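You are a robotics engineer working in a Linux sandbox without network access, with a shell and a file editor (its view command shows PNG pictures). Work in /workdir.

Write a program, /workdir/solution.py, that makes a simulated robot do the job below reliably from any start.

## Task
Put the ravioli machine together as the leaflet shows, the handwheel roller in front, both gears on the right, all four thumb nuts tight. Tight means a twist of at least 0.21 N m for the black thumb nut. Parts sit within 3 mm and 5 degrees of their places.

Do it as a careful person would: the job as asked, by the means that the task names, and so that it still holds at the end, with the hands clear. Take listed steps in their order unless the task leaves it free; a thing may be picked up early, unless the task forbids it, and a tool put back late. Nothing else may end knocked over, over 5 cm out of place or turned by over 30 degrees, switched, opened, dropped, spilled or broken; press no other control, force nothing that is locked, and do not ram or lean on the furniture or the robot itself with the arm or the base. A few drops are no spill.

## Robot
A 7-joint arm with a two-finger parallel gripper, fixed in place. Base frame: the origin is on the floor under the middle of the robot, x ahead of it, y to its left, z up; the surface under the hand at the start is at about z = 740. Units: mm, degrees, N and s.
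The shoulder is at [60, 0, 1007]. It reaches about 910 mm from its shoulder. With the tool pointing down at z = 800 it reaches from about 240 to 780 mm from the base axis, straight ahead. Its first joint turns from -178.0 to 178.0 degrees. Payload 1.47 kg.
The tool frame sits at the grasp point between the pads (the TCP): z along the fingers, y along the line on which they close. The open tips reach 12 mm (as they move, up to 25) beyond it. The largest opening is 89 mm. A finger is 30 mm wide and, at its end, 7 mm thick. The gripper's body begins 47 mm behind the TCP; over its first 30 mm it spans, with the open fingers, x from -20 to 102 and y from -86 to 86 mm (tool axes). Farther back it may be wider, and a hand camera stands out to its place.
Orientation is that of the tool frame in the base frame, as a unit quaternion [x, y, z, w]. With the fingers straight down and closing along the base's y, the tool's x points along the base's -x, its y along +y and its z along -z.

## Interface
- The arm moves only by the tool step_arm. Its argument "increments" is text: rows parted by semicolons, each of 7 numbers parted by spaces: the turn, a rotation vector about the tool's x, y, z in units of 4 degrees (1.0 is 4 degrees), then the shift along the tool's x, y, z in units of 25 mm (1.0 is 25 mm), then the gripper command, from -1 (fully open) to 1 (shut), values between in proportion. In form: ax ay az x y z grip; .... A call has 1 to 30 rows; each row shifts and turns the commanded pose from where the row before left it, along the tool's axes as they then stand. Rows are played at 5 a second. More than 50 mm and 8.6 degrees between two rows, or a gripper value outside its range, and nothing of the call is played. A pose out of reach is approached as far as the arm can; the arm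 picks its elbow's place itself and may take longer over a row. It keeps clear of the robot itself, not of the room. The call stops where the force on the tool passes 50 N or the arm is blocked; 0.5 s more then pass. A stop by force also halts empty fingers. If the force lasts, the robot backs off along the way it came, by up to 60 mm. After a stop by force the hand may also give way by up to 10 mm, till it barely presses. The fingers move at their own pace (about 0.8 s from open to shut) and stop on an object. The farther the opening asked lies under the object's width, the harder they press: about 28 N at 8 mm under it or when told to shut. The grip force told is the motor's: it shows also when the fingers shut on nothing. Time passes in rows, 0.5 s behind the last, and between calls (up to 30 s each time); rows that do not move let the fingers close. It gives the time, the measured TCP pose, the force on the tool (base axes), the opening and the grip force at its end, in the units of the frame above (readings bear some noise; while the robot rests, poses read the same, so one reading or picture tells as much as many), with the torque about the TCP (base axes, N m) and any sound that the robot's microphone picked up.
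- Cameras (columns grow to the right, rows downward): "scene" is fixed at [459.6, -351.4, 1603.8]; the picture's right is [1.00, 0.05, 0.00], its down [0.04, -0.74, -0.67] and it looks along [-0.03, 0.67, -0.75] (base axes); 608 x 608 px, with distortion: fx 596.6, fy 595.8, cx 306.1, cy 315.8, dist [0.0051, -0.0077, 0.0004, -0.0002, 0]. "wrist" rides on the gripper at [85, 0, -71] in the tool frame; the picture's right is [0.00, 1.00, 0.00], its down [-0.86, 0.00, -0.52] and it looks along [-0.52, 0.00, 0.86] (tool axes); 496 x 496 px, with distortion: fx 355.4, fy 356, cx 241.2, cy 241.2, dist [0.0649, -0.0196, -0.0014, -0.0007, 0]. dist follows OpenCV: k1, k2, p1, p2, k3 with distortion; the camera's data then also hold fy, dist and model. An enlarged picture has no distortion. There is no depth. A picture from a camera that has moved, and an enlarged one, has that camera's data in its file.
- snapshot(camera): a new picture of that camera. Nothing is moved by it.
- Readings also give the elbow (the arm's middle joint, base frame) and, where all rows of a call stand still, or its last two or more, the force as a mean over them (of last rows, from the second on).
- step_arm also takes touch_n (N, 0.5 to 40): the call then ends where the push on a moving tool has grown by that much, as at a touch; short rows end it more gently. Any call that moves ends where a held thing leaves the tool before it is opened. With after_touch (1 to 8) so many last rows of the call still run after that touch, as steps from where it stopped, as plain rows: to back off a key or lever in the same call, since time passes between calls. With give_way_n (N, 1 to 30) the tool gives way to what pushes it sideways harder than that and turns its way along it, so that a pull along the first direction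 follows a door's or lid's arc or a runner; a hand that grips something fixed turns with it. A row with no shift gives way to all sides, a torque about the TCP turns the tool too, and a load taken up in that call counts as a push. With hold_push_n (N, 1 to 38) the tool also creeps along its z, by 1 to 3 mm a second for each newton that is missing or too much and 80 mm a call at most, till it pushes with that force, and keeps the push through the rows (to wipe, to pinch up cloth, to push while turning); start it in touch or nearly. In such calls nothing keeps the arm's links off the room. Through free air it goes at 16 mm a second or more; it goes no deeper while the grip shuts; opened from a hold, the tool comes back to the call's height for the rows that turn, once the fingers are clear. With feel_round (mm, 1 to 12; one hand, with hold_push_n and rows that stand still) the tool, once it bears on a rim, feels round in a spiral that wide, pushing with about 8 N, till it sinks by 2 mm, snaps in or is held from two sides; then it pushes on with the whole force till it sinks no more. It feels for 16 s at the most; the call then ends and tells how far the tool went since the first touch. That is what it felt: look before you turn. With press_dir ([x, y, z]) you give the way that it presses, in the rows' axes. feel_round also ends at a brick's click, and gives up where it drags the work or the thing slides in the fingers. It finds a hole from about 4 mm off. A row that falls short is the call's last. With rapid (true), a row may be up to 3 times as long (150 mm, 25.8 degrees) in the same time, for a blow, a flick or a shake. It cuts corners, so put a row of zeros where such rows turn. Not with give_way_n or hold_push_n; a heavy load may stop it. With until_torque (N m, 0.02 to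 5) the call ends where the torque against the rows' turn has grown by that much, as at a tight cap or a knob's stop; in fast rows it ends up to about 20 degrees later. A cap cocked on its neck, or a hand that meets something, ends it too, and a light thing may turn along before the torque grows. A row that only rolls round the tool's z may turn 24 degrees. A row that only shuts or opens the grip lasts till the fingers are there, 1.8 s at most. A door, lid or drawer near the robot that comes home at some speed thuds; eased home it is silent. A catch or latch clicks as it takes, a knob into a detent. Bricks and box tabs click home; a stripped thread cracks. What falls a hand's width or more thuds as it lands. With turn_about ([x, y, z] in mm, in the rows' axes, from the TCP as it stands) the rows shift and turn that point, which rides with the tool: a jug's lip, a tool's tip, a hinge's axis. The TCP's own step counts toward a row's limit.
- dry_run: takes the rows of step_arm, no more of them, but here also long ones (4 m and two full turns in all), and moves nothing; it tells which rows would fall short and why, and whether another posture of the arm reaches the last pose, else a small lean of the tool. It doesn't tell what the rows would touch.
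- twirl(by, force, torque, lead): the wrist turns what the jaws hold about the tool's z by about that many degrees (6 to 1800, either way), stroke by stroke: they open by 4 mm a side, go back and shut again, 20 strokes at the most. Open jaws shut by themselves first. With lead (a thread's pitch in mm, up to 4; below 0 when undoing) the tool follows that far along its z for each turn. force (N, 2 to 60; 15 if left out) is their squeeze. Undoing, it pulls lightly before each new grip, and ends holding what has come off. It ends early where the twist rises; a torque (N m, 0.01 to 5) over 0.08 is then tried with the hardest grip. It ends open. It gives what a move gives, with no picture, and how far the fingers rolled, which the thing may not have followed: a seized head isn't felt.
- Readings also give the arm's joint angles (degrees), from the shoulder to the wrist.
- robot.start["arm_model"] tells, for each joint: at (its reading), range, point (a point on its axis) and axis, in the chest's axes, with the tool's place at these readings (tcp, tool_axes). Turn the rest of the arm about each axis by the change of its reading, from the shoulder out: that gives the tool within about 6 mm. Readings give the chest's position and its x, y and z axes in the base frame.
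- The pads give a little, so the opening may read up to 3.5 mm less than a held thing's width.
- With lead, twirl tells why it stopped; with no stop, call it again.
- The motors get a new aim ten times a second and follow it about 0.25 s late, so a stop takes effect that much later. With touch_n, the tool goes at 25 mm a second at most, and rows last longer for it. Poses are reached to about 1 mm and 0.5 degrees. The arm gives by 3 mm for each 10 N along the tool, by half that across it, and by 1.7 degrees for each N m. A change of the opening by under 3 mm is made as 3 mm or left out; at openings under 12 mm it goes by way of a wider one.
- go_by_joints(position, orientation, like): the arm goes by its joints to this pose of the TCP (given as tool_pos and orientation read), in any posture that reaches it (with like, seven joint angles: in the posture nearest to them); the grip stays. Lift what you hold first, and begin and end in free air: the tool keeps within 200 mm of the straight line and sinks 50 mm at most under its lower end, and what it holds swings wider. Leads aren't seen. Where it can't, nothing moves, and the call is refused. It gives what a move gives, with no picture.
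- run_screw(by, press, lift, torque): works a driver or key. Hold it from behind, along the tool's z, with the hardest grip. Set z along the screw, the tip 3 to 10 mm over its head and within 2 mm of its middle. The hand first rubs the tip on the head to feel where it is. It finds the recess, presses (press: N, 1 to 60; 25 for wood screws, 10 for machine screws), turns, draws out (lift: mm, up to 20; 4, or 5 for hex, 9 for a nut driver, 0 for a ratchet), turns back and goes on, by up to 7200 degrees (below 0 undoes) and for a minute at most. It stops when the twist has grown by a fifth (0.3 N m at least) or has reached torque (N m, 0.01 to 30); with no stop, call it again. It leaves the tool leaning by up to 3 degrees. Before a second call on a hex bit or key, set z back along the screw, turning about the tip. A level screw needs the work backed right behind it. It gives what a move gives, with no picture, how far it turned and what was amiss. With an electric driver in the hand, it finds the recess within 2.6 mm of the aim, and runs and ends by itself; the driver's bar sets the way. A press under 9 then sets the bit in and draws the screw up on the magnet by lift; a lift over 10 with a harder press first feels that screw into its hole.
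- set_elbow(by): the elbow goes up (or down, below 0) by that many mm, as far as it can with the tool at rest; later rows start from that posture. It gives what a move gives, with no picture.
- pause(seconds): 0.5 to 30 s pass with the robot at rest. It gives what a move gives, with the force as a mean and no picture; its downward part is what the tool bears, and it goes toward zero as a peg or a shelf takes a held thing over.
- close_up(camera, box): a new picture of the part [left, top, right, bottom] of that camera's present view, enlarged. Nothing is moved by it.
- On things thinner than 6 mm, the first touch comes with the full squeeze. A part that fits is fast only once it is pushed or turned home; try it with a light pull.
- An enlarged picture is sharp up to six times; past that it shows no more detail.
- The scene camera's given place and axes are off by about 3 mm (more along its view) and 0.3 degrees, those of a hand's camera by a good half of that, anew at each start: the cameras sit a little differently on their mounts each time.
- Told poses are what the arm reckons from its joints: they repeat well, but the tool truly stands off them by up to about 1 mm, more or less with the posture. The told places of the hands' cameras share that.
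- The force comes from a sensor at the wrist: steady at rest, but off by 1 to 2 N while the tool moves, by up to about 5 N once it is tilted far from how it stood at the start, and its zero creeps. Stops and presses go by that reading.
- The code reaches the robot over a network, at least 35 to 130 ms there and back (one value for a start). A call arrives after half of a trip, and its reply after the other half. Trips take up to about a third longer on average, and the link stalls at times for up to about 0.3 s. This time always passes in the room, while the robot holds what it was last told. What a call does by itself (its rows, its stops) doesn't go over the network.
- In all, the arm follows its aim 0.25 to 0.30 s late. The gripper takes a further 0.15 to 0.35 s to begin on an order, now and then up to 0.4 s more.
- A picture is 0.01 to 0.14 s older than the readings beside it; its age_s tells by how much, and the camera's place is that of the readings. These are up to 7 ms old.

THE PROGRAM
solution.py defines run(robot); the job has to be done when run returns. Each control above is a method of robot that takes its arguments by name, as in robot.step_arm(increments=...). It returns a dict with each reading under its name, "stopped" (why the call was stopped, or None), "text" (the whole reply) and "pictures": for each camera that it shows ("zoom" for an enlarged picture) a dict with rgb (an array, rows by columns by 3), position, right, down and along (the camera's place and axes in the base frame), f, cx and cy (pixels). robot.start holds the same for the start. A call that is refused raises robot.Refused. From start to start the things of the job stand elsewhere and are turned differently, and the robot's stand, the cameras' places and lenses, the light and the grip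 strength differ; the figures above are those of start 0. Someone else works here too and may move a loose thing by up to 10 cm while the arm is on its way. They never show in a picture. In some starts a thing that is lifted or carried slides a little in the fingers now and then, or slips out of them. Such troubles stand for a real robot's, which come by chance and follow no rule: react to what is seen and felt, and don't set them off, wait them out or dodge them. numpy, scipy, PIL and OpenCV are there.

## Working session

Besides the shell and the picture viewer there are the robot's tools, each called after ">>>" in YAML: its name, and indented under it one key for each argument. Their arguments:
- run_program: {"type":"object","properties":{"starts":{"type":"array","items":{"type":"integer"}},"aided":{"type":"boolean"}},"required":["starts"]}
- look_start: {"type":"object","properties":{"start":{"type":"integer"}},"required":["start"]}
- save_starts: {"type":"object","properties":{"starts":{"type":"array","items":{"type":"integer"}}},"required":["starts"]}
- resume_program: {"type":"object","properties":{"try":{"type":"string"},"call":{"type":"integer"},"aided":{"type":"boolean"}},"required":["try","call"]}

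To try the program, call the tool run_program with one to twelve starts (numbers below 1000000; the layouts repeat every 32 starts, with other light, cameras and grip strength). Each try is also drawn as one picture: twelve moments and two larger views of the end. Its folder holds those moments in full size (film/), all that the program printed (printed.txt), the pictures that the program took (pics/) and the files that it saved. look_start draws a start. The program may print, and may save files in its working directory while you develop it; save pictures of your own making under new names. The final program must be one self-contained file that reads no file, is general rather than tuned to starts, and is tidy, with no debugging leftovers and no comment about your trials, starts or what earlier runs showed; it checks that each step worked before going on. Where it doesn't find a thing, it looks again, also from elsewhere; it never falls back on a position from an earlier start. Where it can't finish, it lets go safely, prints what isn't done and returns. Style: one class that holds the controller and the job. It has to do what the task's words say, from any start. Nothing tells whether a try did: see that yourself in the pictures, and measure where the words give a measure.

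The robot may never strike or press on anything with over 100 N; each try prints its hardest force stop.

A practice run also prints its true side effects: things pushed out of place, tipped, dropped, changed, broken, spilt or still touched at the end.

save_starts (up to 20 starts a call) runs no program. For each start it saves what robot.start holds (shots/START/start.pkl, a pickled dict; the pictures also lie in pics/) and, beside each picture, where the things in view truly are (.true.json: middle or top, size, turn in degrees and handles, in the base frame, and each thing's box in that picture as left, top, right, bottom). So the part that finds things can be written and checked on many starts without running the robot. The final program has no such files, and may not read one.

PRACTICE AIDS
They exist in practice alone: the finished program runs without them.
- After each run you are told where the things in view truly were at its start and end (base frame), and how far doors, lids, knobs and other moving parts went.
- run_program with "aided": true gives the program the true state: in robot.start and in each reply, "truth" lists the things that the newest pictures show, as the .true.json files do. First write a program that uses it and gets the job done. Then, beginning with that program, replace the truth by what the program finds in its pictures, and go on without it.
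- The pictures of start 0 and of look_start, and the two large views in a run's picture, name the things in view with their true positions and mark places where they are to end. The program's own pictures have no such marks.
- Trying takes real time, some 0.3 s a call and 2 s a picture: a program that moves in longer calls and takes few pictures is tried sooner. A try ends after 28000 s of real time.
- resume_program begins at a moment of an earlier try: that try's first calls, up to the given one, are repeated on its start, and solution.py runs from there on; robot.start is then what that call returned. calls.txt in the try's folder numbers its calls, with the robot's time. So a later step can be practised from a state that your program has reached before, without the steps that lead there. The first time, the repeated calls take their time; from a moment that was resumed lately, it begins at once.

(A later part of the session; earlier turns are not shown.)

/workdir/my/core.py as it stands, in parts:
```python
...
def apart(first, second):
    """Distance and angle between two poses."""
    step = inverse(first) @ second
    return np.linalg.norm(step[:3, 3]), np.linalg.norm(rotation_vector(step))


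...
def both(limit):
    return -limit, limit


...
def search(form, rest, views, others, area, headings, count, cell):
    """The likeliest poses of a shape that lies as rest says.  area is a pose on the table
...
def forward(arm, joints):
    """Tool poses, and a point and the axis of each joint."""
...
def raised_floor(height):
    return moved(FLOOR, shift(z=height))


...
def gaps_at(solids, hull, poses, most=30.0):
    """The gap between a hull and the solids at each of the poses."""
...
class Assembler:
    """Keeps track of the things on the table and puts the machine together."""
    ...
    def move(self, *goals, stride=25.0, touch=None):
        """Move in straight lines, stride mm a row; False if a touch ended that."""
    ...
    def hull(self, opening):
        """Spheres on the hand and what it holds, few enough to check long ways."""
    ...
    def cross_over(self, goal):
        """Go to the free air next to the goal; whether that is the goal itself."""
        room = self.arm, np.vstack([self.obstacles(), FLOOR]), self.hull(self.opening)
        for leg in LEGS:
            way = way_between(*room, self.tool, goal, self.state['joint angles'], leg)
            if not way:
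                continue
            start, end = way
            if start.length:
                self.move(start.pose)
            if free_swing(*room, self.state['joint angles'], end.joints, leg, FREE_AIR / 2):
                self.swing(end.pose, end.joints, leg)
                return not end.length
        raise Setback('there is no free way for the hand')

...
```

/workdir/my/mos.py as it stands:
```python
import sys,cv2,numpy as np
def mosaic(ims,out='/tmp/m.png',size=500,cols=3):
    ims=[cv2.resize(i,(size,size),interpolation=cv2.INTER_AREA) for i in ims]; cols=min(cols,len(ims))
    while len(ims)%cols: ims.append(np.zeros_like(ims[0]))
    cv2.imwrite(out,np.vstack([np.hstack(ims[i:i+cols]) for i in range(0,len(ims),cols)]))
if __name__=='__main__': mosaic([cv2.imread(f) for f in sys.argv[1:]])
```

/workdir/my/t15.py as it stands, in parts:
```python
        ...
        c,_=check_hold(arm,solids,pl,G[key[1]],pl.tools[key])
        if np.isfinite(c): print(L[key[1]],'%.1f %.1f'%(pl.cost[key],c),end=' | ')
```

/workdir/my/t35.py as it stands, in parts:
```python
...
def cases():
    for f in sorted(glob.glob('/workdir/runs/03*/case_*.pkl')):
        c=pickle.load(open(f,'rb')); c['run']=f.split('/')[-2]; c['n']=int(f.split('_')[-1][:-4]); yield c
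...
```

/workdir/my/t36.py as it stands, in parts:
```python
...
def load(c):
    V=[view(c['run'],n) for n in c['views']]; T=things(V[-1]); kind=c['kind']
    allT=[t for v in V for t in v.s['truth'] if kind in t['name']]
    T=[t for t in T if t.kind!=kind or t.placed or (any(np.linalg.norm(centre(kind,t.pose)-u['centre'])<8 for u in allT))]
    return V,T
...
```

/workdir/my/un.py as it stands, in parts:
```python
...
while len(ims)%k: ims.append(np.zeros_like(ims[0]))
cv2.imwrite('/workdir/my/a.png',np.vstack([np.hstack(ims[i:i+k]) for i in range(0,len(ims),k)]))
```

```bash
cd /workdir/runs; cat > ../my/t64.py <<'E'
from sh import *
import re
np.set_printoptions(precision=0)
d=C.Assembler.__new__(C.Assembler); vars(d).update(pickle.load(open('/workdir/runs/038_start19/state_145.pkl','rb')))
arm=d.arm; seen=set()
for f in sorted(glob.glob('/workdir/runs/0[34]*/log.txt')):
    w=''
    for l in open(f):
        if l.startswith('   #'): w=re.search(r' w([\d.-]+)',l).group(1)
        if l.startswith('REFUSED go') and 'from' in l:
            q,a=[np.array(x.split(),float) for x in re.findall(r'\[([^\]]*)\]',l)]
            key=tuple((q/5).round())+tuple((a/10).round())
            if key in seen: continue
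            seen.add(key)
            T=forward(arm,np.linspace(a,q,21))[0]; P=T[-1]
            v=T[:,:3,3]-T[0,:3,3]; u=v[-1]; s=np.clip(v@u/(u@u+1e-9),0,1); dev=np.linalg.norm(v-s[:,None]*u,axis=1).max(); sink=min(T[0,2,3],P[2,3])-T[:,2,3].min()
            print(f.split('/')[-2][:3],w,a.round().astype(int),q.round().astype(int),'dq%.0f dev%.0f sink%.0f'%(np.abs(q-a).max(),dev,sink))
E
cd ../my; python t64.py | tail -60
```

```text
034 33.2 [ 40   9  20 137 -82 -23  52] [ 95  29   4 105 -52  53 -25] dq78 dev55 sink0
034 33.2 [ 40   9  20 137 -82 -23  52] [ 68  19  12 121 -67  15  14] dq39 dev10 sink0
034 33.2 [101  41   2  75 -20  89 -35] [ -6  31   0 111 -71 -38  42] dq127 dev256 sink10
034 33.2 [ 47  36   1  93 -46  25   4] [ -6  31   0 111 -71 -38  42] dq64 dev65 sink0
034 51.2 [ 76  30   2  97  -6  48 -53] [  67  -20    0  154   57  -22 -134] dq81 dev78 sink0
035 33.1 [ 93  22  -3 133  83 -52 -28] [ 87  44   0  73 -10  91 -19] dq143 dev153 sink30
035 33.1 [  49    8   10  121 -118  -35   83] [-11  33   0  98  39  78  42] dq157 dev266 sink22
035 33.1 [  49    8   10  121 -118  -35   83] [ 19  21   5 109 -39  21  62] dq78 dev143 sink0
035 33.1 [  49    8   10  121 -118  -35   83] [ 34  14   7 115 -78  -7  73] dq39 dev41 sink0
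036 51.7 [ 78  37   2  88 -13  43 -48] [  62  -10    0  147   44  -21 -123] dq75 dev62 sink0
036 51.7 [ 68  13   3 118  13  11 -84] [  62  -10    0  147   44  -21 -123] dq39 dev21 sink0
036 24.9 [  74   64    4   41  -28   54 -127] [ 41  46   0  48  -2 116  -4] dq123 dev68 sink0
036 52.1 [ 41  30   2  92 -25  60 -32] [  36   -3    0  151   75  -47 -134] dq107 dev70 sink3
036 52.1 [ 37  14   2 121  24   7 -82] [  36   -3    0  151   75  -47 -134] dq53 dev41 sink0
036 26.9 [-50 -40   2 168  50  70  57] [ 67   4   0 134  96 -24 -70] dq127 dev149 sink0
036 26.9 [  8 -18   1 151  73  23  -7] [ 67   4   0 134  96 -24 -70] dq63 dev45 sink0
036 51.3 [ 61  36   2  75  -3  61 -81] [ 28   0   0 136 -46 -20 -54] dq82 dev85 sink0
036 4.2 [ 25  65   2  40 -33  75 -86] [ 26  23   0  66  29 101  74] dq160 dev9 sink0
036 4.2 [ 25  65   2  40 -33  75 -86] [25 44  1 53 -2 88 -6] dq80 dev1 sink0
036 51.7 [ 76  32   2  96 -14  40 -48] [  68  -19    0  153   60  -23 -135] dq87 dev80 sink0
036 51.7 [ 73   6   0 125  23   8 -92] [  68  -19    0  153   60  -23 -135] dq44 dev24 sink0
036 51.7 [ 48   7   5 116  -1  57 -80] [ -8  12   0 129 -82 -44 -44] dq102 dev110 sink0
036 51.7 [ 21  10   2 122 -40   7 -64] [ -8  12   0 129 -82 -44 -44] dq51 dev36 sink0
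036 4.1 [ 12  55 -12  69 -65  32 -68] [ -1  26   0  78  31 109  45] dq113 dev107 sink0
036 43.1 [75 52  0 54 24 84  1] [125  42   0 114  91 -58 -28] dq142 dev205 sink31
036 43.1 [ 99  47   2  85  55  12 -12] [125  42   0 114  91 -58 -28] dq70 dev27 sink22
036 43.1 [ 99  47   2  85  55  12 -12] [112  44   1 100  73 -23 -20] dq35 dev9 sink0
036 43.1 [103  46   4  93  60  -7 -13] [112  44   1 100  73 -23 -20] dq16 dev2 sink0
036 42.8 [  96   12    5  119  -23   41 -107] [125  45   0 116  88 -57 -23] dq111 dev165 sink0
036 42.8 [  96   12    5  119  -23   41 -107] [111  29   2 117  32  -8 -65] dq56 dev22 sink0
036 42.8 [100  21   8 118   1  17 -84] [111  29   2 117  32  -8 -65] dq31 dev11 sink0
036 42.8 [104  25   6 118  14   5 -72] [111  29   2 117  32  -8 -65] dq19 dev4 sink0
036 43.1 [  96   12    6  119  -23   42 -107] [110  29   3 117  33  -8 -65] dq56 dev22 sink0
036 43.1 [100  21   7 117   3  17 -85] [110  29   3 117  33  -8 -65] dq30 dev10 sink0
036 43.1 [102  25   8 117  12   5 -70] [110  29   3 117  33  -8 -65] dq21 dev4 sink0
036 43.7 [74 52  2 55 22 84  2] [125  41   0 116  90 -57 -27] dq141 dev205 sink32
036 43.7 [100  47   1  86  56  13 -12] [125  41   0 116  90 -57 -27] dq70 dev27 sink22
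036 43.7 [100  47   1  86  56  13 -12] [112  44   0 101  73 -22 -19] dq35 dev9 sink0
036 43.7 [105  45   2  94  60  -5 -12] [112  44   0 101  73 -22 -19] dq17 dev2 sink0
036 43.1 [  96   12    5  119  -23   41 -107] [125  45   0 115  88 -57 -23] dq111 dev165 sink0
036 43.1 [  96   12    5  119  -23   41 -107] [111  29   2 117  32  -8 -65] dq56 dev22 sink0
036 42.8 [ 98  47   3  86  53  13 -11] [125  41   0 116  90 -57 -26] dq70 dev28 sink21
036 42.8 [ 98  47   3  86  53  13 -11] [112  44   2 101  71 -22 -18] dq35 dev9 sink0
036 42.8 [102  45   5  95  57  -7 -11] [112  44   2 101  71 -22 -18] dq16 dev2 sink0
036 43.1 [  97   12    5  119  -23   42 -107] [111  29   2 117  33  -8 -65] dq56 dev22 sink0
036 43.1 [100  21   7 118   1  17 -84] [111  29   2 117  33  -8 -65] dq32 dev11 sink0
036 43.1 [102  25   8 117  10   5 -69] [111  29   2 117  33  -8 -65] dq23 dev5 sink0
036 43.1 [101  46  -1  86  57  14 -13] [113  44   0 101  73 -22 -19] dq35 dev8 sink0
036 43.1 [105  45   2  94  62  -5 -14] [113  44   0 101  73 -22 -19] dq17 dev2 sink0
036 51.2 [ 74  30   4  97  -8  47 -49] [  67  -20    0  154   58  -23 -134] dq85 dev79 sink0
036 24.9 [ 82  36   2  58  -6 130  -6] [-10   7   0 129 -97 -20  77] dq150 dev218 sink0
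036 24.9 [ 36  22   2  94 -51  56  35] [-10   7   0 129 -97 -20  77] dq75 dev87 sink0
036 24.9 [ 13  14   1 111 -74  18  55] [-10   7   0 129 -97 -20  77] dq38 dev18 sink0
036 4.0 [-14  53   0  60 -33  60 -94] [-15   4   0 100  29  86  70] dq164 dev9 sink0
038 51.2 [ 82  30  -2  97  -5  47 -52] [  67  -19    0  154   58  -23 -134] dq83 dev78 sink0
038 51.2 [ 74   5  -1 125  26  12 -92] [  67  -19    0  154   58  -23 -134] dq42 dev24 sink0
038 51.1 [ 64  30   2  84  -5  58 -62] [ 15  -4   0 138 -70 -28 -38] dq86 dev117 sink0
038 51.1 [ 38  13   2 111 -37  16 -51] [ 15  -4   0 138 -70 -28 -38] dq44 dev34 sink0
038 51.3 [ 68  30   3  85  -4  58 -72] [ 25  -9   0 145 -52 -22 -51] dq80 dev96 sink0
041 51.6 [ 67  21   0 107  -8  48 -36] [ 46 -10   0 136  11  -6  80] dq116 dev36 sink0
```

```bash
cd /workdir/my; cat >> t64.py <<'E'
            CASES.append((a,q))
pickle.dump(CASES,open('/workdir/my/cases.pkl','wb'))
E
sed -i 's/^arm=d.arm; seen=set()/arm=d.arm; seen=set(); CASES=[]/' t64.py; python t64.py | wc -l; cat > /workdir/solution.py <<'E'
import sys; sys.path.insert(0,'/workdir/my')
from core import *
import pickle
np.set_printoptions(precision=0,suppress=True,linewidth=200)
def swing_line(first,last):
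    change=last-first
    enter,leave=np.sort((np.subtract(both(20),first[5])/(change[5]+1e-9)).clip(0,1))
    corners=first+np.outer((0,enter,leave,1),change)
    roll=first[4]+change[4]*enter/(enter+1-leave+1e-9)
    corners[1:3,6]+=corners[1:3,4]-roll; corners[1:3,4]=roll
    return np.vstack([first]+[np.linspace(a,b,int(np.abs(b-a).max()/3+1.99))[1:] for a,b in itertools.pairwise(corners)])
def I(x): return str(np.round(x).astype(int).tolist()).replace(',','')
def run(robot):
    d=Assembler(robot); arm=d.arm; out=open('log.txt','w',buffering=1)
    def go(q,tag):
        a=np.array(d.state['joint angles']); t=d.state['time_s']; L=swing_line(a,q); T=forward(arm,L)[0]
        if gaps_at(raised_floor(200),d.hull(88),T).min()<5: print('skip',file=out); return
        c=np.cumsum([0]+[max(np.divide(apart(x,y),(30,5)).max(),1/3) for x,y in itertools.pairwise(T)])
        s=np.linspace(0,c[-1],int(c[-1]*1.03)+2)[1:]
        T=forward(arm,np.array([np.interp(s,c,col) for col in L.T]).T)[0]
        try: d.move(*T,stride=30); e=''
        except (Setback,robot.Refused) as x: e=str(x)
        print(tag,'%.1fs'%(d.state['time_s']-t),I(q),'err',I(np.array(d.state['joint angles'])-q),'%.1f %.1f'%apart(d.tool,T[-1]),e,file=out)
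    C=[c for c in pickle.load(open('/workdir/my/cases.pkl','rb')) if np.abs(c[0]-c[1]).max()>74]
    C=C[::2]+[np.array(c) for c in (([-30.7,-15.9,0.3,135.0,-131.5,-28.7,112.5],[36.3,2.1,0,129.2,0.4,48.4,-11.2]),([13.4,-8.8,-3.7,159.0,-53.6,-38.0,-62.9],[82.5,10.2,0,117.1,0,52.8,11.9]))]
    for a,b in C:
        for q,tag in ((a,'a'),(b,'b')):
            q=q.copy(); q[1]-=25; q[2]=0; q[0]=np.clip(q[0],-50,70); go(q,tag)
E
```

```text
225
```

>>> run_program:
  starts: [47]
  aided: true

```text
start 47: the program ran to its end; ended at 431 s after 95 calls; force stops 0; side effects: none; picture: runs/046_start47/film.png
truly, at the start (base frame, mm): white lower bearing middle [373.0, 523.0, 751.0], turned -18.0 degrees; blue upper bearing middle [431.0, 372.0, 751.0], turned 66.0 degrees; white lower bearing middle [426.0, 522.0, 751.0], turned 173.0 degrees; blue upper bearing middle [363.0, 442.0, 751.0], turned -49.0 degrees; white lower bearing middle [351.0, 354.0, 751.0], turned -80.0 degrees; blue upper bearing middle [478.0, 443.0, 751.0], turned 141.0 degrees; white lower bearing middle [350.0, -139.0, 751.0], turned 112.0 degrees; blue upper bearing middle [417.0, 119.0, 751.0], turned -54.0 degrees; handwheel roller middle [554.0, 331.0, 776.0], turned -85.0 degrees; plain roller middle [635.0, 323.0, 776.0], turned -85.0 degrees; catch pan middle [410.0, -422.0, 750.0], turned 134.0 degrees; yellow finger guard middle [580.0, -291.0, 771.0], turned -108.0 degrees; clamp bar middle [519.0, -175.0, 754.0], turned -93.0 degrees; yellow finger guard middle [618.0, -304.0, 771.0], turned -108.0 degrees; clamp bar middle [463.0, -260.0, 754.0], turned -68.0 degrees; filling hopper middle [712.0, -61.0, 772.0], turned 82.0 degrees
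truly, at the end (base frame, mm): white lower bearing middle [373.0, 523.0, 751.0], turned -18.0 degrees; blue upper bearing middle [431.0, 372.0, 751.0], turned 66.0 degrees; white lower bearing middle [426.0, 522.0, 751.0], turned 173.0 degrees; blue upper bearing middle [363.0, 442.0, 751.0], turned -49.0 degrees; white lower bearing middle [351.0, 354.0, 751.0], turned -80.0 degrees; blue upper bearing middle [478.0, 443.0, 751.0], turned 141.0 degrees; white lower bearing middle [350.0, -139.0, 751.0], turned 112.0 degrees; blue upper bearing middle [417.0, 119.0, 751.0], turned -54.0 degrees; handwheel roller middle [554.0, 331.0, 776.0], turned -85.0 degrees; plain roller middle [635.0, 323.0, 776.0], turned -85.0 degrees; catch pan middle [410.0, -422.0, 750.0], turned 134.0 degrees; yellow finger guard middle [580.0, -291.0, 771.0], turned -108.0 degrees; clamp bar middle [519.0, -175.0, 754.0], turned -93.0 degrees; yellow finger guard middle [618.0, -304.0, 771.0], turned -108.0 degrees; clamp bar middle [463.0, -260.0, 754.0], turned -68.0 degrees; filling hopper middle [712.0, -61.0, 772.0], turned 82.0 degrees
```

```bash
cat /workdir/runs/046_start47/log.txt | cut -c1-220
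```

```text
a 1.8s [70 -31 0 124 1 90 -130] err [7 0 -5 0 -2 0 3] 0.5 0.2 
b 6.7s [70 -26 0 143 -36 68 16] err [-28 -3 25 1 12 -6 -10] 0.7 0.3 
a 3.9s [35 0 0 88 -1 51 2] err [-6 0 6 0 0 0 0] 0.9 0.2 
b 11.7s [65 -45 0 160 -138 58 -116] err [-32 -4 26 -3 0 -15 18] 0.9 0.4 
a 7.5s [70 -8 0 118 -45 70 -45] err [-29 -1 26 1 4 -3 -2] 0.4 0.1 
b 8.2s [70 -14 0 142 71 -30 -37] err [6 0 -5 -1 2 -1 -3] 0.8 0.4 
a 5.1s [70 -54 0 145 5 58 -32] err [-13 -1 8 0 11 2 -9] 0.7 0.3 
b 4.5s [70 -65 0 143 7 80 -114] err [13 -1 -5 0 -9 0 10] 1.0 0.3 
a 2.4s [70 -54 0 144 8 63 -80] err [2 0 -2 0 -2 0 2] 0.8 0.2 
b 8.7s [70 -5 0 116 -48 93 94] err [-67 -7 61 1 8 -7 -6] 1.0 0.3 
a 7.5s [70 23 0 57 17 103 -31] err [-38 14 71 0 -35 0 19] 1.6 0.2 
b 3.8s [70 -43 0 140 2 39 -5] err [-36 -5 24 -2 36 9 -27] 0.4 0.3 
a 3.5s [70 23 0 57 17 103 -31] err [-19 2 30 1 -12 -2 7] 0.2 0.2 
b 3.2s [70 -47 0 145 0 36 -16] err [-18 -1 13 -1 21 2 -16] 0.8 0.3 
a 3.3s [70 23 0 57 17 103 -31] err [-10 0 15 1 -6 -1 3] 0.4 0.3 
b 2.6s [70 -37 0 133 24 50 -55] err [-12 0 8 -1 8 3 -6] 1.9 0.3 
a 1.5s [70 -43 0 140 32 45 -49] err [-10 0 7 -1 8 4 -6] 1.3 0.4 
b 4.8s [70 -16 0 103 13 85 -129] err [3 0 -3 0 -1 0 1] 0.6 0.3 
a 7.5s [68 21 0 70 5 93 13] err [5 0 -7 0 2 0 -2] 0.4 0.3 
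b 6.9s [60 -7 0 135 -71 -47 30] err [32 -2 -30 1 1 4 -4] 0.7 0.4 
a 9.7s [17 -32 0 128 34 64 72] err [21 -1 -15 1 -11 -5 9] 2.0 0.1 
b 8.9s [7 -12 0 144 -80 -53 27] err [3 0 -3 0 -1 1 0] 1.3 0.4 
a 7.5s [-30 5 0 100 -35 57 -65] err [12 0 -13 1 2 -1 -1] 2.3 0.4 
b 5.5s [-50 8 0 125 -44 -42 18] err [-11 0 12 0 1 2 -2] 0.8 0.6 
a 6.0s [-14 26 0 56 -31 66 -98] err [-10 0 17 0 -10 2 4] 1.1 0.3 
b 9.5s [-15 -21 0 100 29 85 70] err [-18 -1 12 0 6 3 -5] 1.3 0.4 
a 9.9s [52 -11 0 142 -67 -27 29] err [38 -4 -33 4 16 7 -19] 2.8 0.3 
b 4.9s [70 4 0 106 -47 69 -47] err [26 0 -27 0 2 -2 -1] 0.9 0.3 
a 2.4s [70 25 0 72 -29 95 -32] err [18 2 -26 1 11 -3 -6] 1.1 0.1 
b 5.8s [69 -15 0 144 -62 -27 33] err [67 -13 -56 -13 -69 26 58] 1.2 0.2 
a 8.1s [70 8 0 93 18 76 36] err [50 6 -57 -1 11 4 -7] 1.2 0.2 
b 6.1s [70 0 0 141 64 -53 -15] err [17 0 -17 0 -1 0 1] 1.2 0.2 
a 6.6s [70 19 0 63 -8 63 -59] err [2 1 -2 -1 1 1 0] 1.3 0.4 
b 3.3s [42 -28 0 141 -9 -18 -83] err [-7 0 2 -1 -16 -1 15] 1.5 0.2 
a 5.6s [47 14 0 66 -19 116 -25] err [-12 0 15 0 -3 1 2] 1.2 0.2 
b 8.3s [-50 -15 0 123 -106 -16 91] err [42 -7 -35 8 20 14 -28] 1.5 0.3 
a 4.7s [-28 25 0 67 -15 57 69] err [9 0 -13 0 8 -1 -4] 1.0 0.1 
b 14.5s [5 -35 0 165 -158 67 -99] err [-11 0 11 -1 2 -3 5] 1.4 0.2 
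a 12.9s [66 0 0 100 39 79 51] err [-30 0 30 0 0 0 0] 2.6 0.2 
b 9.3s [67 -21 0 134 -98 -28 68] err [1 0 -1 1 1 0 -2] 1.2 0.3 
a 2.9s [40 -16 0 137 -82 -23 52] err [16 -1 -14 1 1 4 -3] 1.0 0.1 
b 4.4s [70 4 0 105 -52 53 -25] err [2 0 -2 0 0 0 0] 0.9 0.1 
a 2.5s [70 5 0 97 -6 48 -53] err [-2 0 2 0 -1 0 0] 0.5 0.4 
b 4.6s [67 -44 0 154 57 -22 -134] err [-5 -1 1 3 -13 2 13] 1.2 0.3 
a 5.7s [49 -17 0 121 -118 -35 83] err [33 -16 -8 23 158 44 -152] 1.0 0.3 
b 8.5s [-11 8 0 98 39 78 42] err [32 1 -35 -1 5 3 -3] 4.6 0.4 
a 9.7s [70 12 0 88 -13 43 -48] err [-4 0 4 0 -1 0 1] 1.2 0.1 
b 4.2s [62 -35 0 147 44 -21 -123] err [-2 0 1 0 -3 1 3] 0.7 0.3 
a 5.1s [41 5 0 92 -25 60 -32] err [-8 0 8 0 -1 0 1] 0.8 0.1 
b 6.0s [36 -28 0 151 75 -47 -134] err [-26 -3 21 2 0 11 6] 0.9 0.2 
a 6.1s [61 11 0 75 -3 61 -81] err [-14 0 16 0 -4 0 2] 1.6 0.4 
b 3.6s [28 -26 0 136 -46 -20 -54] err [-7 0 4 -2 -9 -2 10] 0.7 0.2 
a 4.5s [25 40 0 40 -33 75 -86] err [-3 0 8 0 -6 1 1] 1.1 0.2 
b 4.6s [25 19 0 53 -2 88 -6] err [-6 0 9 0 -4 0 2] 0.7 0.2 
a 4.9s [48 -18 0 116 -1 57 -80] err [-19 -1 16 0 7 0 -5] 0.3 0.2 
b 4.9s [-8 -12 0 129 -82 -44 -44] err [24 -1 -21 0 -2 5 -1] 1.8 0.3 
a 8.4s [70 27 0 54 24 84 1] err [-22 4 38 1 -21 -3 9] 1.5 0.3 
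b 7.8s [70 17 0 114 91 -58 -28] err [32 3 -36 0 8 10 -1] 1.3 0.3 
a 6.7s [70 27 0 55 22 84 2] err [16 3 -30 -2 16 5 -6] 2.8 0.5 
b 6.7s [70 16 0 116 90 -57 -27] err [-1 0 1 0 -1 0 0] 1.0 0.4 
a 8.1s [70 5 0 97 -8 47 -49] err [-2 0 2 0 0 0 0] 2.0 0.3 
b 4.6s [67 -45 0 154 58 -23 -134] err [-6 -1 2 2 -10 3 11] 0.9 0.2 
a 6.7s [36 -4 0 94 -51 56 35] err [-38 -1 36 0 4 -2 -2] 0.7 0.2 
b 3.4s [-10 -18 0 129 -97 -20 77] err [21 0 -16 -3 -18 6 16] 1.9 0.2 
a 7.6s [70 5 0 97 -5 47 -52] err [-26 0 27 0 -4 1 2] 1.5 0.3 
b 4.7s [67 -44 0 154 58 -23 -134] err [5 0 -2 -1 5 -3 -6] 0.8 0.2 
a 4.6s [68 5 0 85 -4 58 -72] err [-8 0 9 0 -1 0 1] 0.7 0.3 
b 3.9s [25 -34 0 145 -52 -22 -51] err [-10 0 5 -3 -10 -4 13] 0.6 0.3 
a 5.4s [-31 -41 0 135 -132 -29 112] err [36 -18 -18 23 89 42 -97] 1.3 0.4 
b 3.7s [36 -23 0 129 0 48 -11] err [13 0 -11 0 -6 0 5] 1.3 0.4 
a 5.6s [13 -34 0 159 -54 -38 -63] err [-14 0 11 -1 -4 -6 8] 0.0 0.2 
b 5.9s [70 -15 0 117 0 53 12] err [-19 0 16 0 6 0 -5] 0.6 0.2 
```

```bash
cd /workdir && cp solution.py my/exp046_solution.py && cp my/core.py solution.py && cmp my/core.py my/versions/v3.py && wc -l solution.py && ls runs | tail -8
```

```text
2097 solution.py
042_start51
042_start52
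042_start54
042_start66
043_start47
044_start47
045_start47
046_start47
```

```bash
cd /workdir && cat src/p6_plan.py
```

```text
# ---------------------------------------------------------------------------
# Planning

RETREATS = (90.0, 60.0, 35.0)
LIFT = 45.0
REGRIP = 7.0
LEAST_GAP = 0.7
FREE_AIR = 25.0
# How far the joints turn at a time: all the way, or in short legs where there is little room.
LEGS = (360, 360, 20, 20)
FLOOR = box(both(2000), both(2000), (0, TABLE))
LEAFLET_ROOM = box(both(350), (170, 500), (0, 310))
# Moves into free air: up, back along the fingers, toward the robot, and leaning outward.
STEPS_OUT = np.array([step for step in itertools.product(
    (0, 25, 55, 95, 150, 220), (0, 45, 100), (0, 35, 80, -40, -90), (0, 15, 35, -20, -45))
    if abs(step[2]) <= step[0] + step[1]])


def raised_floor(height):
    return moved(FLOOR, shift(z=height))


def raised(pose, height):
    return shift(z=height) @ pose


def gaps_at(solids, hull, poses, most=30.0):
    """The gap between a hull and the solids at each of the poses."""
    poses = np.asarray(poses)
    centres, radii = hull
    points = centres @ poses[:, :3, :3].transpose(0, 2, 1) + poses[:, None, :3, 3]
    low, high = points.min((0, 1)), points.max((0, 1))
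    reach = (high - low) / 2 + extents(solids) + most + radii.max()
    near = np.abs(solids[:, :3] - (low + high) / 2) < reach
    return clearances(solids[near.all(1)], points, radii, most)


def free_height(solids, hull, pose, margin):
    """How far over the pose the hull is clear of the solids for good."""
    heights = np.arange(0, 200, 4.0)
    tight = gaps_at(solids, hull, [raised(pose, height) for height in heights], margin) < margin
    return heights[tight].max(initial=0) + 4


def standoff(arm, tool):
    """The pose drawn back along the fingers, as far as the arm easily can."""
    poses = np.array([tool @ shift(z=-back) for back in RETREATS])
    fine = np.isfinite(strain(arm, postures(arm, poses)))
    return poses[fine.argmax() if fine.any() else -1]


def stepped_out(arm, pose, step):
    lift, back, pull, lean = step
    inward = unit((arm.shoulder - pose[:3, 3]) * (1, 1, 0))
    result = turn(np.cross(Z, inward), lean) @ pose
    result[:3, 3] = pose[:3, 3] + lift * Z - back * pose[:3, 2] + pull * inward
    return result


def exits(arm, solids, hull, pose, posture):
    """Poses in free air that a straight move joins to this one: a few at a time, ever farther."""
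    def margins(poses):
        joints = postures(arm, np.array(poses), posture)
        known = np.nan_to_num(joints)
        spare = np.where(np.isnan(joints[:, 0]), -np.inf, arm.stretch - stretch(arm, known))
        return joints, np.c_[gaps_at(solids, hull, poses), spare,
                             clearances(solids, *arm_spheres(arm, known))]

    least = np.minimum(margins([pose])[1][0] - 1, (10, 4, 5))
    lengths = np.abs(STEPS_OUT) @ (1, 1.5, 1.2, 4)
    for low, high in itertools.pairwise((-1, 0, 30, 60, 100, 160, 230, 320, 450, 800)):
        chosen = np.flatnonzero((low < lengths) & (lengths <= high))
        chosen = chosen[np.argsort((lengths - 1.1 * STEPS_OUT[:, 0])[chosen])]
        poses = [stepped_out(arm, pose, step) for step in STEPS_OUT[chosen]]
        joints, room = margins(poses)
        easy = np.isfinite(strain(arm, joints))
        clear = (index for index in np.flatnonzero((room > (FREE_AIR, 4, 5)).all(1))
                 if (margins([stepped_out(arm, pose, part * STEPS_OUT[chosen[index]])
                              for part in np.linspace(0.1, 0.9, 7)])[1] >= least).all())
        yield [Record(pose=poses[index], joints=joints[index], easy=easy[index],
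                      length=lengths[chosen[index]]) for index in itertools.islice(clear, 2)]


def free_swing(arm, solids, hull, first, last, leg, margin):
    """The joints need not keep in step, so a swing wants more room half way: the more, the
    farther they turn at a time (leg)."""
    change = np.abs(last - first)
    line = np.linspace(first, last, int(change.max() / 3) + 2)
    room = margin + 0.6 * min(change[:6].max(), leg, 80) * np.sin(np.linspace(0, np.pi, len(line)))
    most = room.max() + 1
    return ((clearances(solids, *arm_spheres(arm, line), most) > room - 15).all()
            and (gaps_at(solids, hull, forward(arm, line)[0], most) > room).all())


def way_between(arm, solids, hull, pose, goal, joints, leg):
    """The nearest exits from the pose and from the goal that a free swing of the joints links."""
    starts, ends, last = [], [], postures(arm, goal[None])[0]
    if np.isnan(last).any():
        return None
    for new_starts, new_ends in zip(exits(arm, solids, hull, pose, joints),
                                    exits(arm, solids, hull, goal, last)):
        new_ends = [end for end in new_ends if end.easy]
        starts += new_starts
        pairs = [*itertools.product(starts, new_ends), *itertools.product(new_starts, ends)]
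        ends += new_ends
        for start, end in sorted(pairs, key=lambda pair: pair[0].length + pair[1].length):
            if free_swing(arm, solids, hull, start.joints, end.joints, leg, FREE_AIR - 5):
                return start, end
    return None


def way_out(solids, kind, pose):
    """The level move that best gets a part out from under or beside the solids."""
    def room(slide):
        poses = [shift(*share * slide) @ pose for share in (0.15, 0.4, 0.7, 1)]
        gaps = gaps_at(solids, SHAPES[kind].hull, poses)
        return gaps.mean() + 3 * gaps.min()

    return max((50 * spin[:3, 0] + 4 * Z for spin in spins(Z, 16)), key=room)


def make_place(arm, kind, pose, is_seat=False, rocks=(0,), slide=0 * Z):
    """All ways to hold a part at this pose, with what each asks of the arm.  Rows are the
    part's twins and leans, columns its grips; check_hold adds the cost of a tight squeeze.
    slide: how the part is moved before it is lifted."""
    grips = KIT[kind].grips
    pads = shift(z=18)
    leans = np.array([pads @ turn(X, angle) @ inverse(pads) for angle in rocks])
    tools = pose @ KIT[kind].twins[:, None, None] @ np.array([grip.tool for grip in grips])
    tools = (tools @ leans[:, None]).reshape(-1, len(grips), 4, 4)
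    cost, rocked = np.full(tools.shape[:2], np.inf), np.tile(np.abs(rocks), len(KIT[kind].twins))
    maybe, over = tools[..., 2, 2] < -0.3, LIFT
    stays_cocked = [grip.firm and grip.width > 10 for grip in grips]
    maybe[np.ix_(rocked > 0, stays_cocked)] = False
    if is_seat:
        maybe = (tools[..., 2, 2] < 0.05) & [grip.firm for grip in grips]
        over = min(70, TABLE + 165 - pose[2, 3])
    for lift, back, share in ((0, 0, 0.5), (0, RETREATS[-1], 0.25), (over, 0, 0.25)):
        more = strain(arm, postures(arm, raised(tools[maybe], lift) @ shift(z=-back)))
        cost[maybe] = np.nan_to_num(cost[maybe], posinf=0) + share * more
        maybe = np.isfinite(cost)
    cost += rocked[:, None] ** 1.5 / 2
    return Record(kind=kind, pose=pose, is_seat=is_seat, slide=slide, tools=tools, cost=cost,
                  holds={})


def discourage(place, tried):
    """Make holds dearer the more often the hand has already had a go from about there."""
    goes = np.zeros(place.cost.shape)
    for tool in tried:
        change = place.tools - tool
        goes += np.exp(-(change[..., 3] ** 2).sum(2) / 25 ** 2
                       - 2.5 * (change[..., :3] ** 2).sum((2, 3)))
    place.cost += 4 * np.maximum(goes - 1, 0)


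def opening_for(place, grip):
    return max(grip.width + 6, 13) if place.is_seat else max(grip.width + 10, 20)


def hand_gaps(solids, opening, tools):
    """The hand's gap at each pose; the table, whose height is well known, may come closer."""
    centres, radii = hull = hand_shape(opening).hull
    tools = np.asarray(tools)
    lowest = (tools[:, 2, :3] @ centres.T - radii).min(1) + tools[:, 2, 3]
    return np.minimum(gaps_at(solids, hull, tools, 10), 2 * (lowest - TABLE))


def check_hold(arm, solids, place, grip, tool):
    """The cost of the squeeze that the hand gets into here, and how far over the place it has
    to let go."""
    opening = opening_for(place, grip)
    drops = np.arange(KIT[place.kind].drop * place.is_seat, -1, -1.5).clip(0)
    if hand_gaps(solids, opening, [raised(tool, drops[0])])[0] < LEAST_GAP:
        return np.inf, 0
    gaps = np.minimum.accumulate(hand_gaps(solids, opening, [raised(tool, drop) for drop in drops]))
    costs = np.where(gaps < LEAST_GAP, np.inf, 4 * np.exp(-gaps / 2.5) + 0.2 * drops)
    backward = np.array([tool @ shift(z=-back) for back in (0, 12, *RETREATS)])
    part = moved(SHAPES[place.kind].solids, place.pose)
    spare = min(gaps_at(part, hand_shape(opening).hull, backward, 5).min(),
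                clearances(solids, *arm_spheres(arm, postures(arm, tool[None])))[0])
    for index in sorted({0, costs.argmin()}, reverse=True) if spare > LEAST_GAP else []:
        slid = shift(*place.slide) @ tool
        upward = [raised(slid, drops[index] + lift) for lift in (12, 28, 48, 70, 100)]
        gap = min(spare, hand_gaps(solids, opening, raised(backward[1:], drops[index])).min(),
                  hand_gaps(solids, grip.width, upward).min())
        if gap > LEAST_GAP:
            return costs[index] + 2 * np.exp(-gap), drops[index]
    return np.inf, 0


def best_route(source, stages, seat):
    """The cheapest way from the source to the seat, laid down three times at most: its cost, and
    the place and grip of each taking and laying."""
    effort = np.array([grip.cost for grip in KIT[seat.kind].grips])
    table = np.array([stage.cost.min(0) for stage in stages])
    held, laid = [source.cost.min(0) + effort], []
    for _ in range(3 if stages else 0):
        laid.append(held[-1] + table)
        held.append((laid[-1].min(1)[:, None] + table).min(0) + effort + REGRIP)
    totals = np.array(held) + seat.cost.min(0)
    regrips, grip = np.unravel_index(totals.argmin(), totals.shape)
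    route = [(seat, grip)]
    for costs in laid[:regrips][::-1]:
        stage = (costs.min(1) + table[:, grip]).argmin()
        route += [(stages[stage], grip), (stages[stage], costs[stage].argmin())]
        grip = route[-1][1]
    return totals.min(), [(source, grip)] + route[::-1]


def plan(arm, solids, source, stages, seat, limit=np.inf):
    """The cost of the best route whose holds are all clear, and its first taking and laying."""
    while True:
        cost, route = best_route(source, stages, seat)
        if cost >= limit:
            return np.inf, None, None
        holds = [(place, (place.cost[:, grip].argmin(), grip)) for place, grip in route]
        unchecked = [(place, key) for place, key in holds if key not in place.holds]
        if not unchecked:
            return (cost, *(place.holds[key] for place, key in holds[:2]))
        place, key = unchecked[-1 if unchecked[-1][0] is seat else 0]
        grip, tool = KIT[place.kind].grips[key[1]], place.tools[key]
        more, drop = check_hold(arm, solids, place, grip, tool)
        place.cost[key] += more
        twin = KIT[place.kind].twins[key[0] * len(KIT[place.kind].twins) // len(place.tools)]
        place.holds[key] = Record(
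            grip=grip, tool=tool, drop=drop, is_seat=place.is_seat, slide=place.slide,
            place=place.pose @ twin, opening=opening_for(place, grip))


def stages_for(arm, solids, kind, region, ways=None):
    """Free places on the table, inside the outline region, to lay a part down and grip anew.
    ways: how many of the ways in which it can lie are wanted."""
    xs, ys = (np.arange(low, high, 25.0) for low, high in zip(region.min(0), region.max(0)))
    spots = np.array([(x, y, TABLE + 8) for x in xs for y in ys
                      if cv2.pointPolygonTest(region, (x, y), False) > 0])
    size = np.linalg.norm(SHAPES[kind].hull[0][:, :2], axis=1).max()
    merit = (clearances(solids, spots[:, None], 0.0, size + 70)
             - 0.15 * np.abs(np.linalg.norm(spots[:, :2] - arm.shoulder[:2], axis=1) - 520))
    poses = []
    for _ in range(3):
        x, y, _ = spots[merit.argmax()]
        merit[np.hypot(spots[:, 0] - x, spots[:, 1] - y) < 100] = -np.inf
        poses += [shift(x, y, TABLE) @ spin @ rest for spin in spins(Z, 10)
                  for rest in (KIT[kind].rests + KIT[kind].brinks)[:ways]]
    free = gaps_at(solids, SHAPES[kind].hull, poses) > 10
    return [make_place(arm, kind, pose) for pose in itertools.compress(poses, free)]
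```

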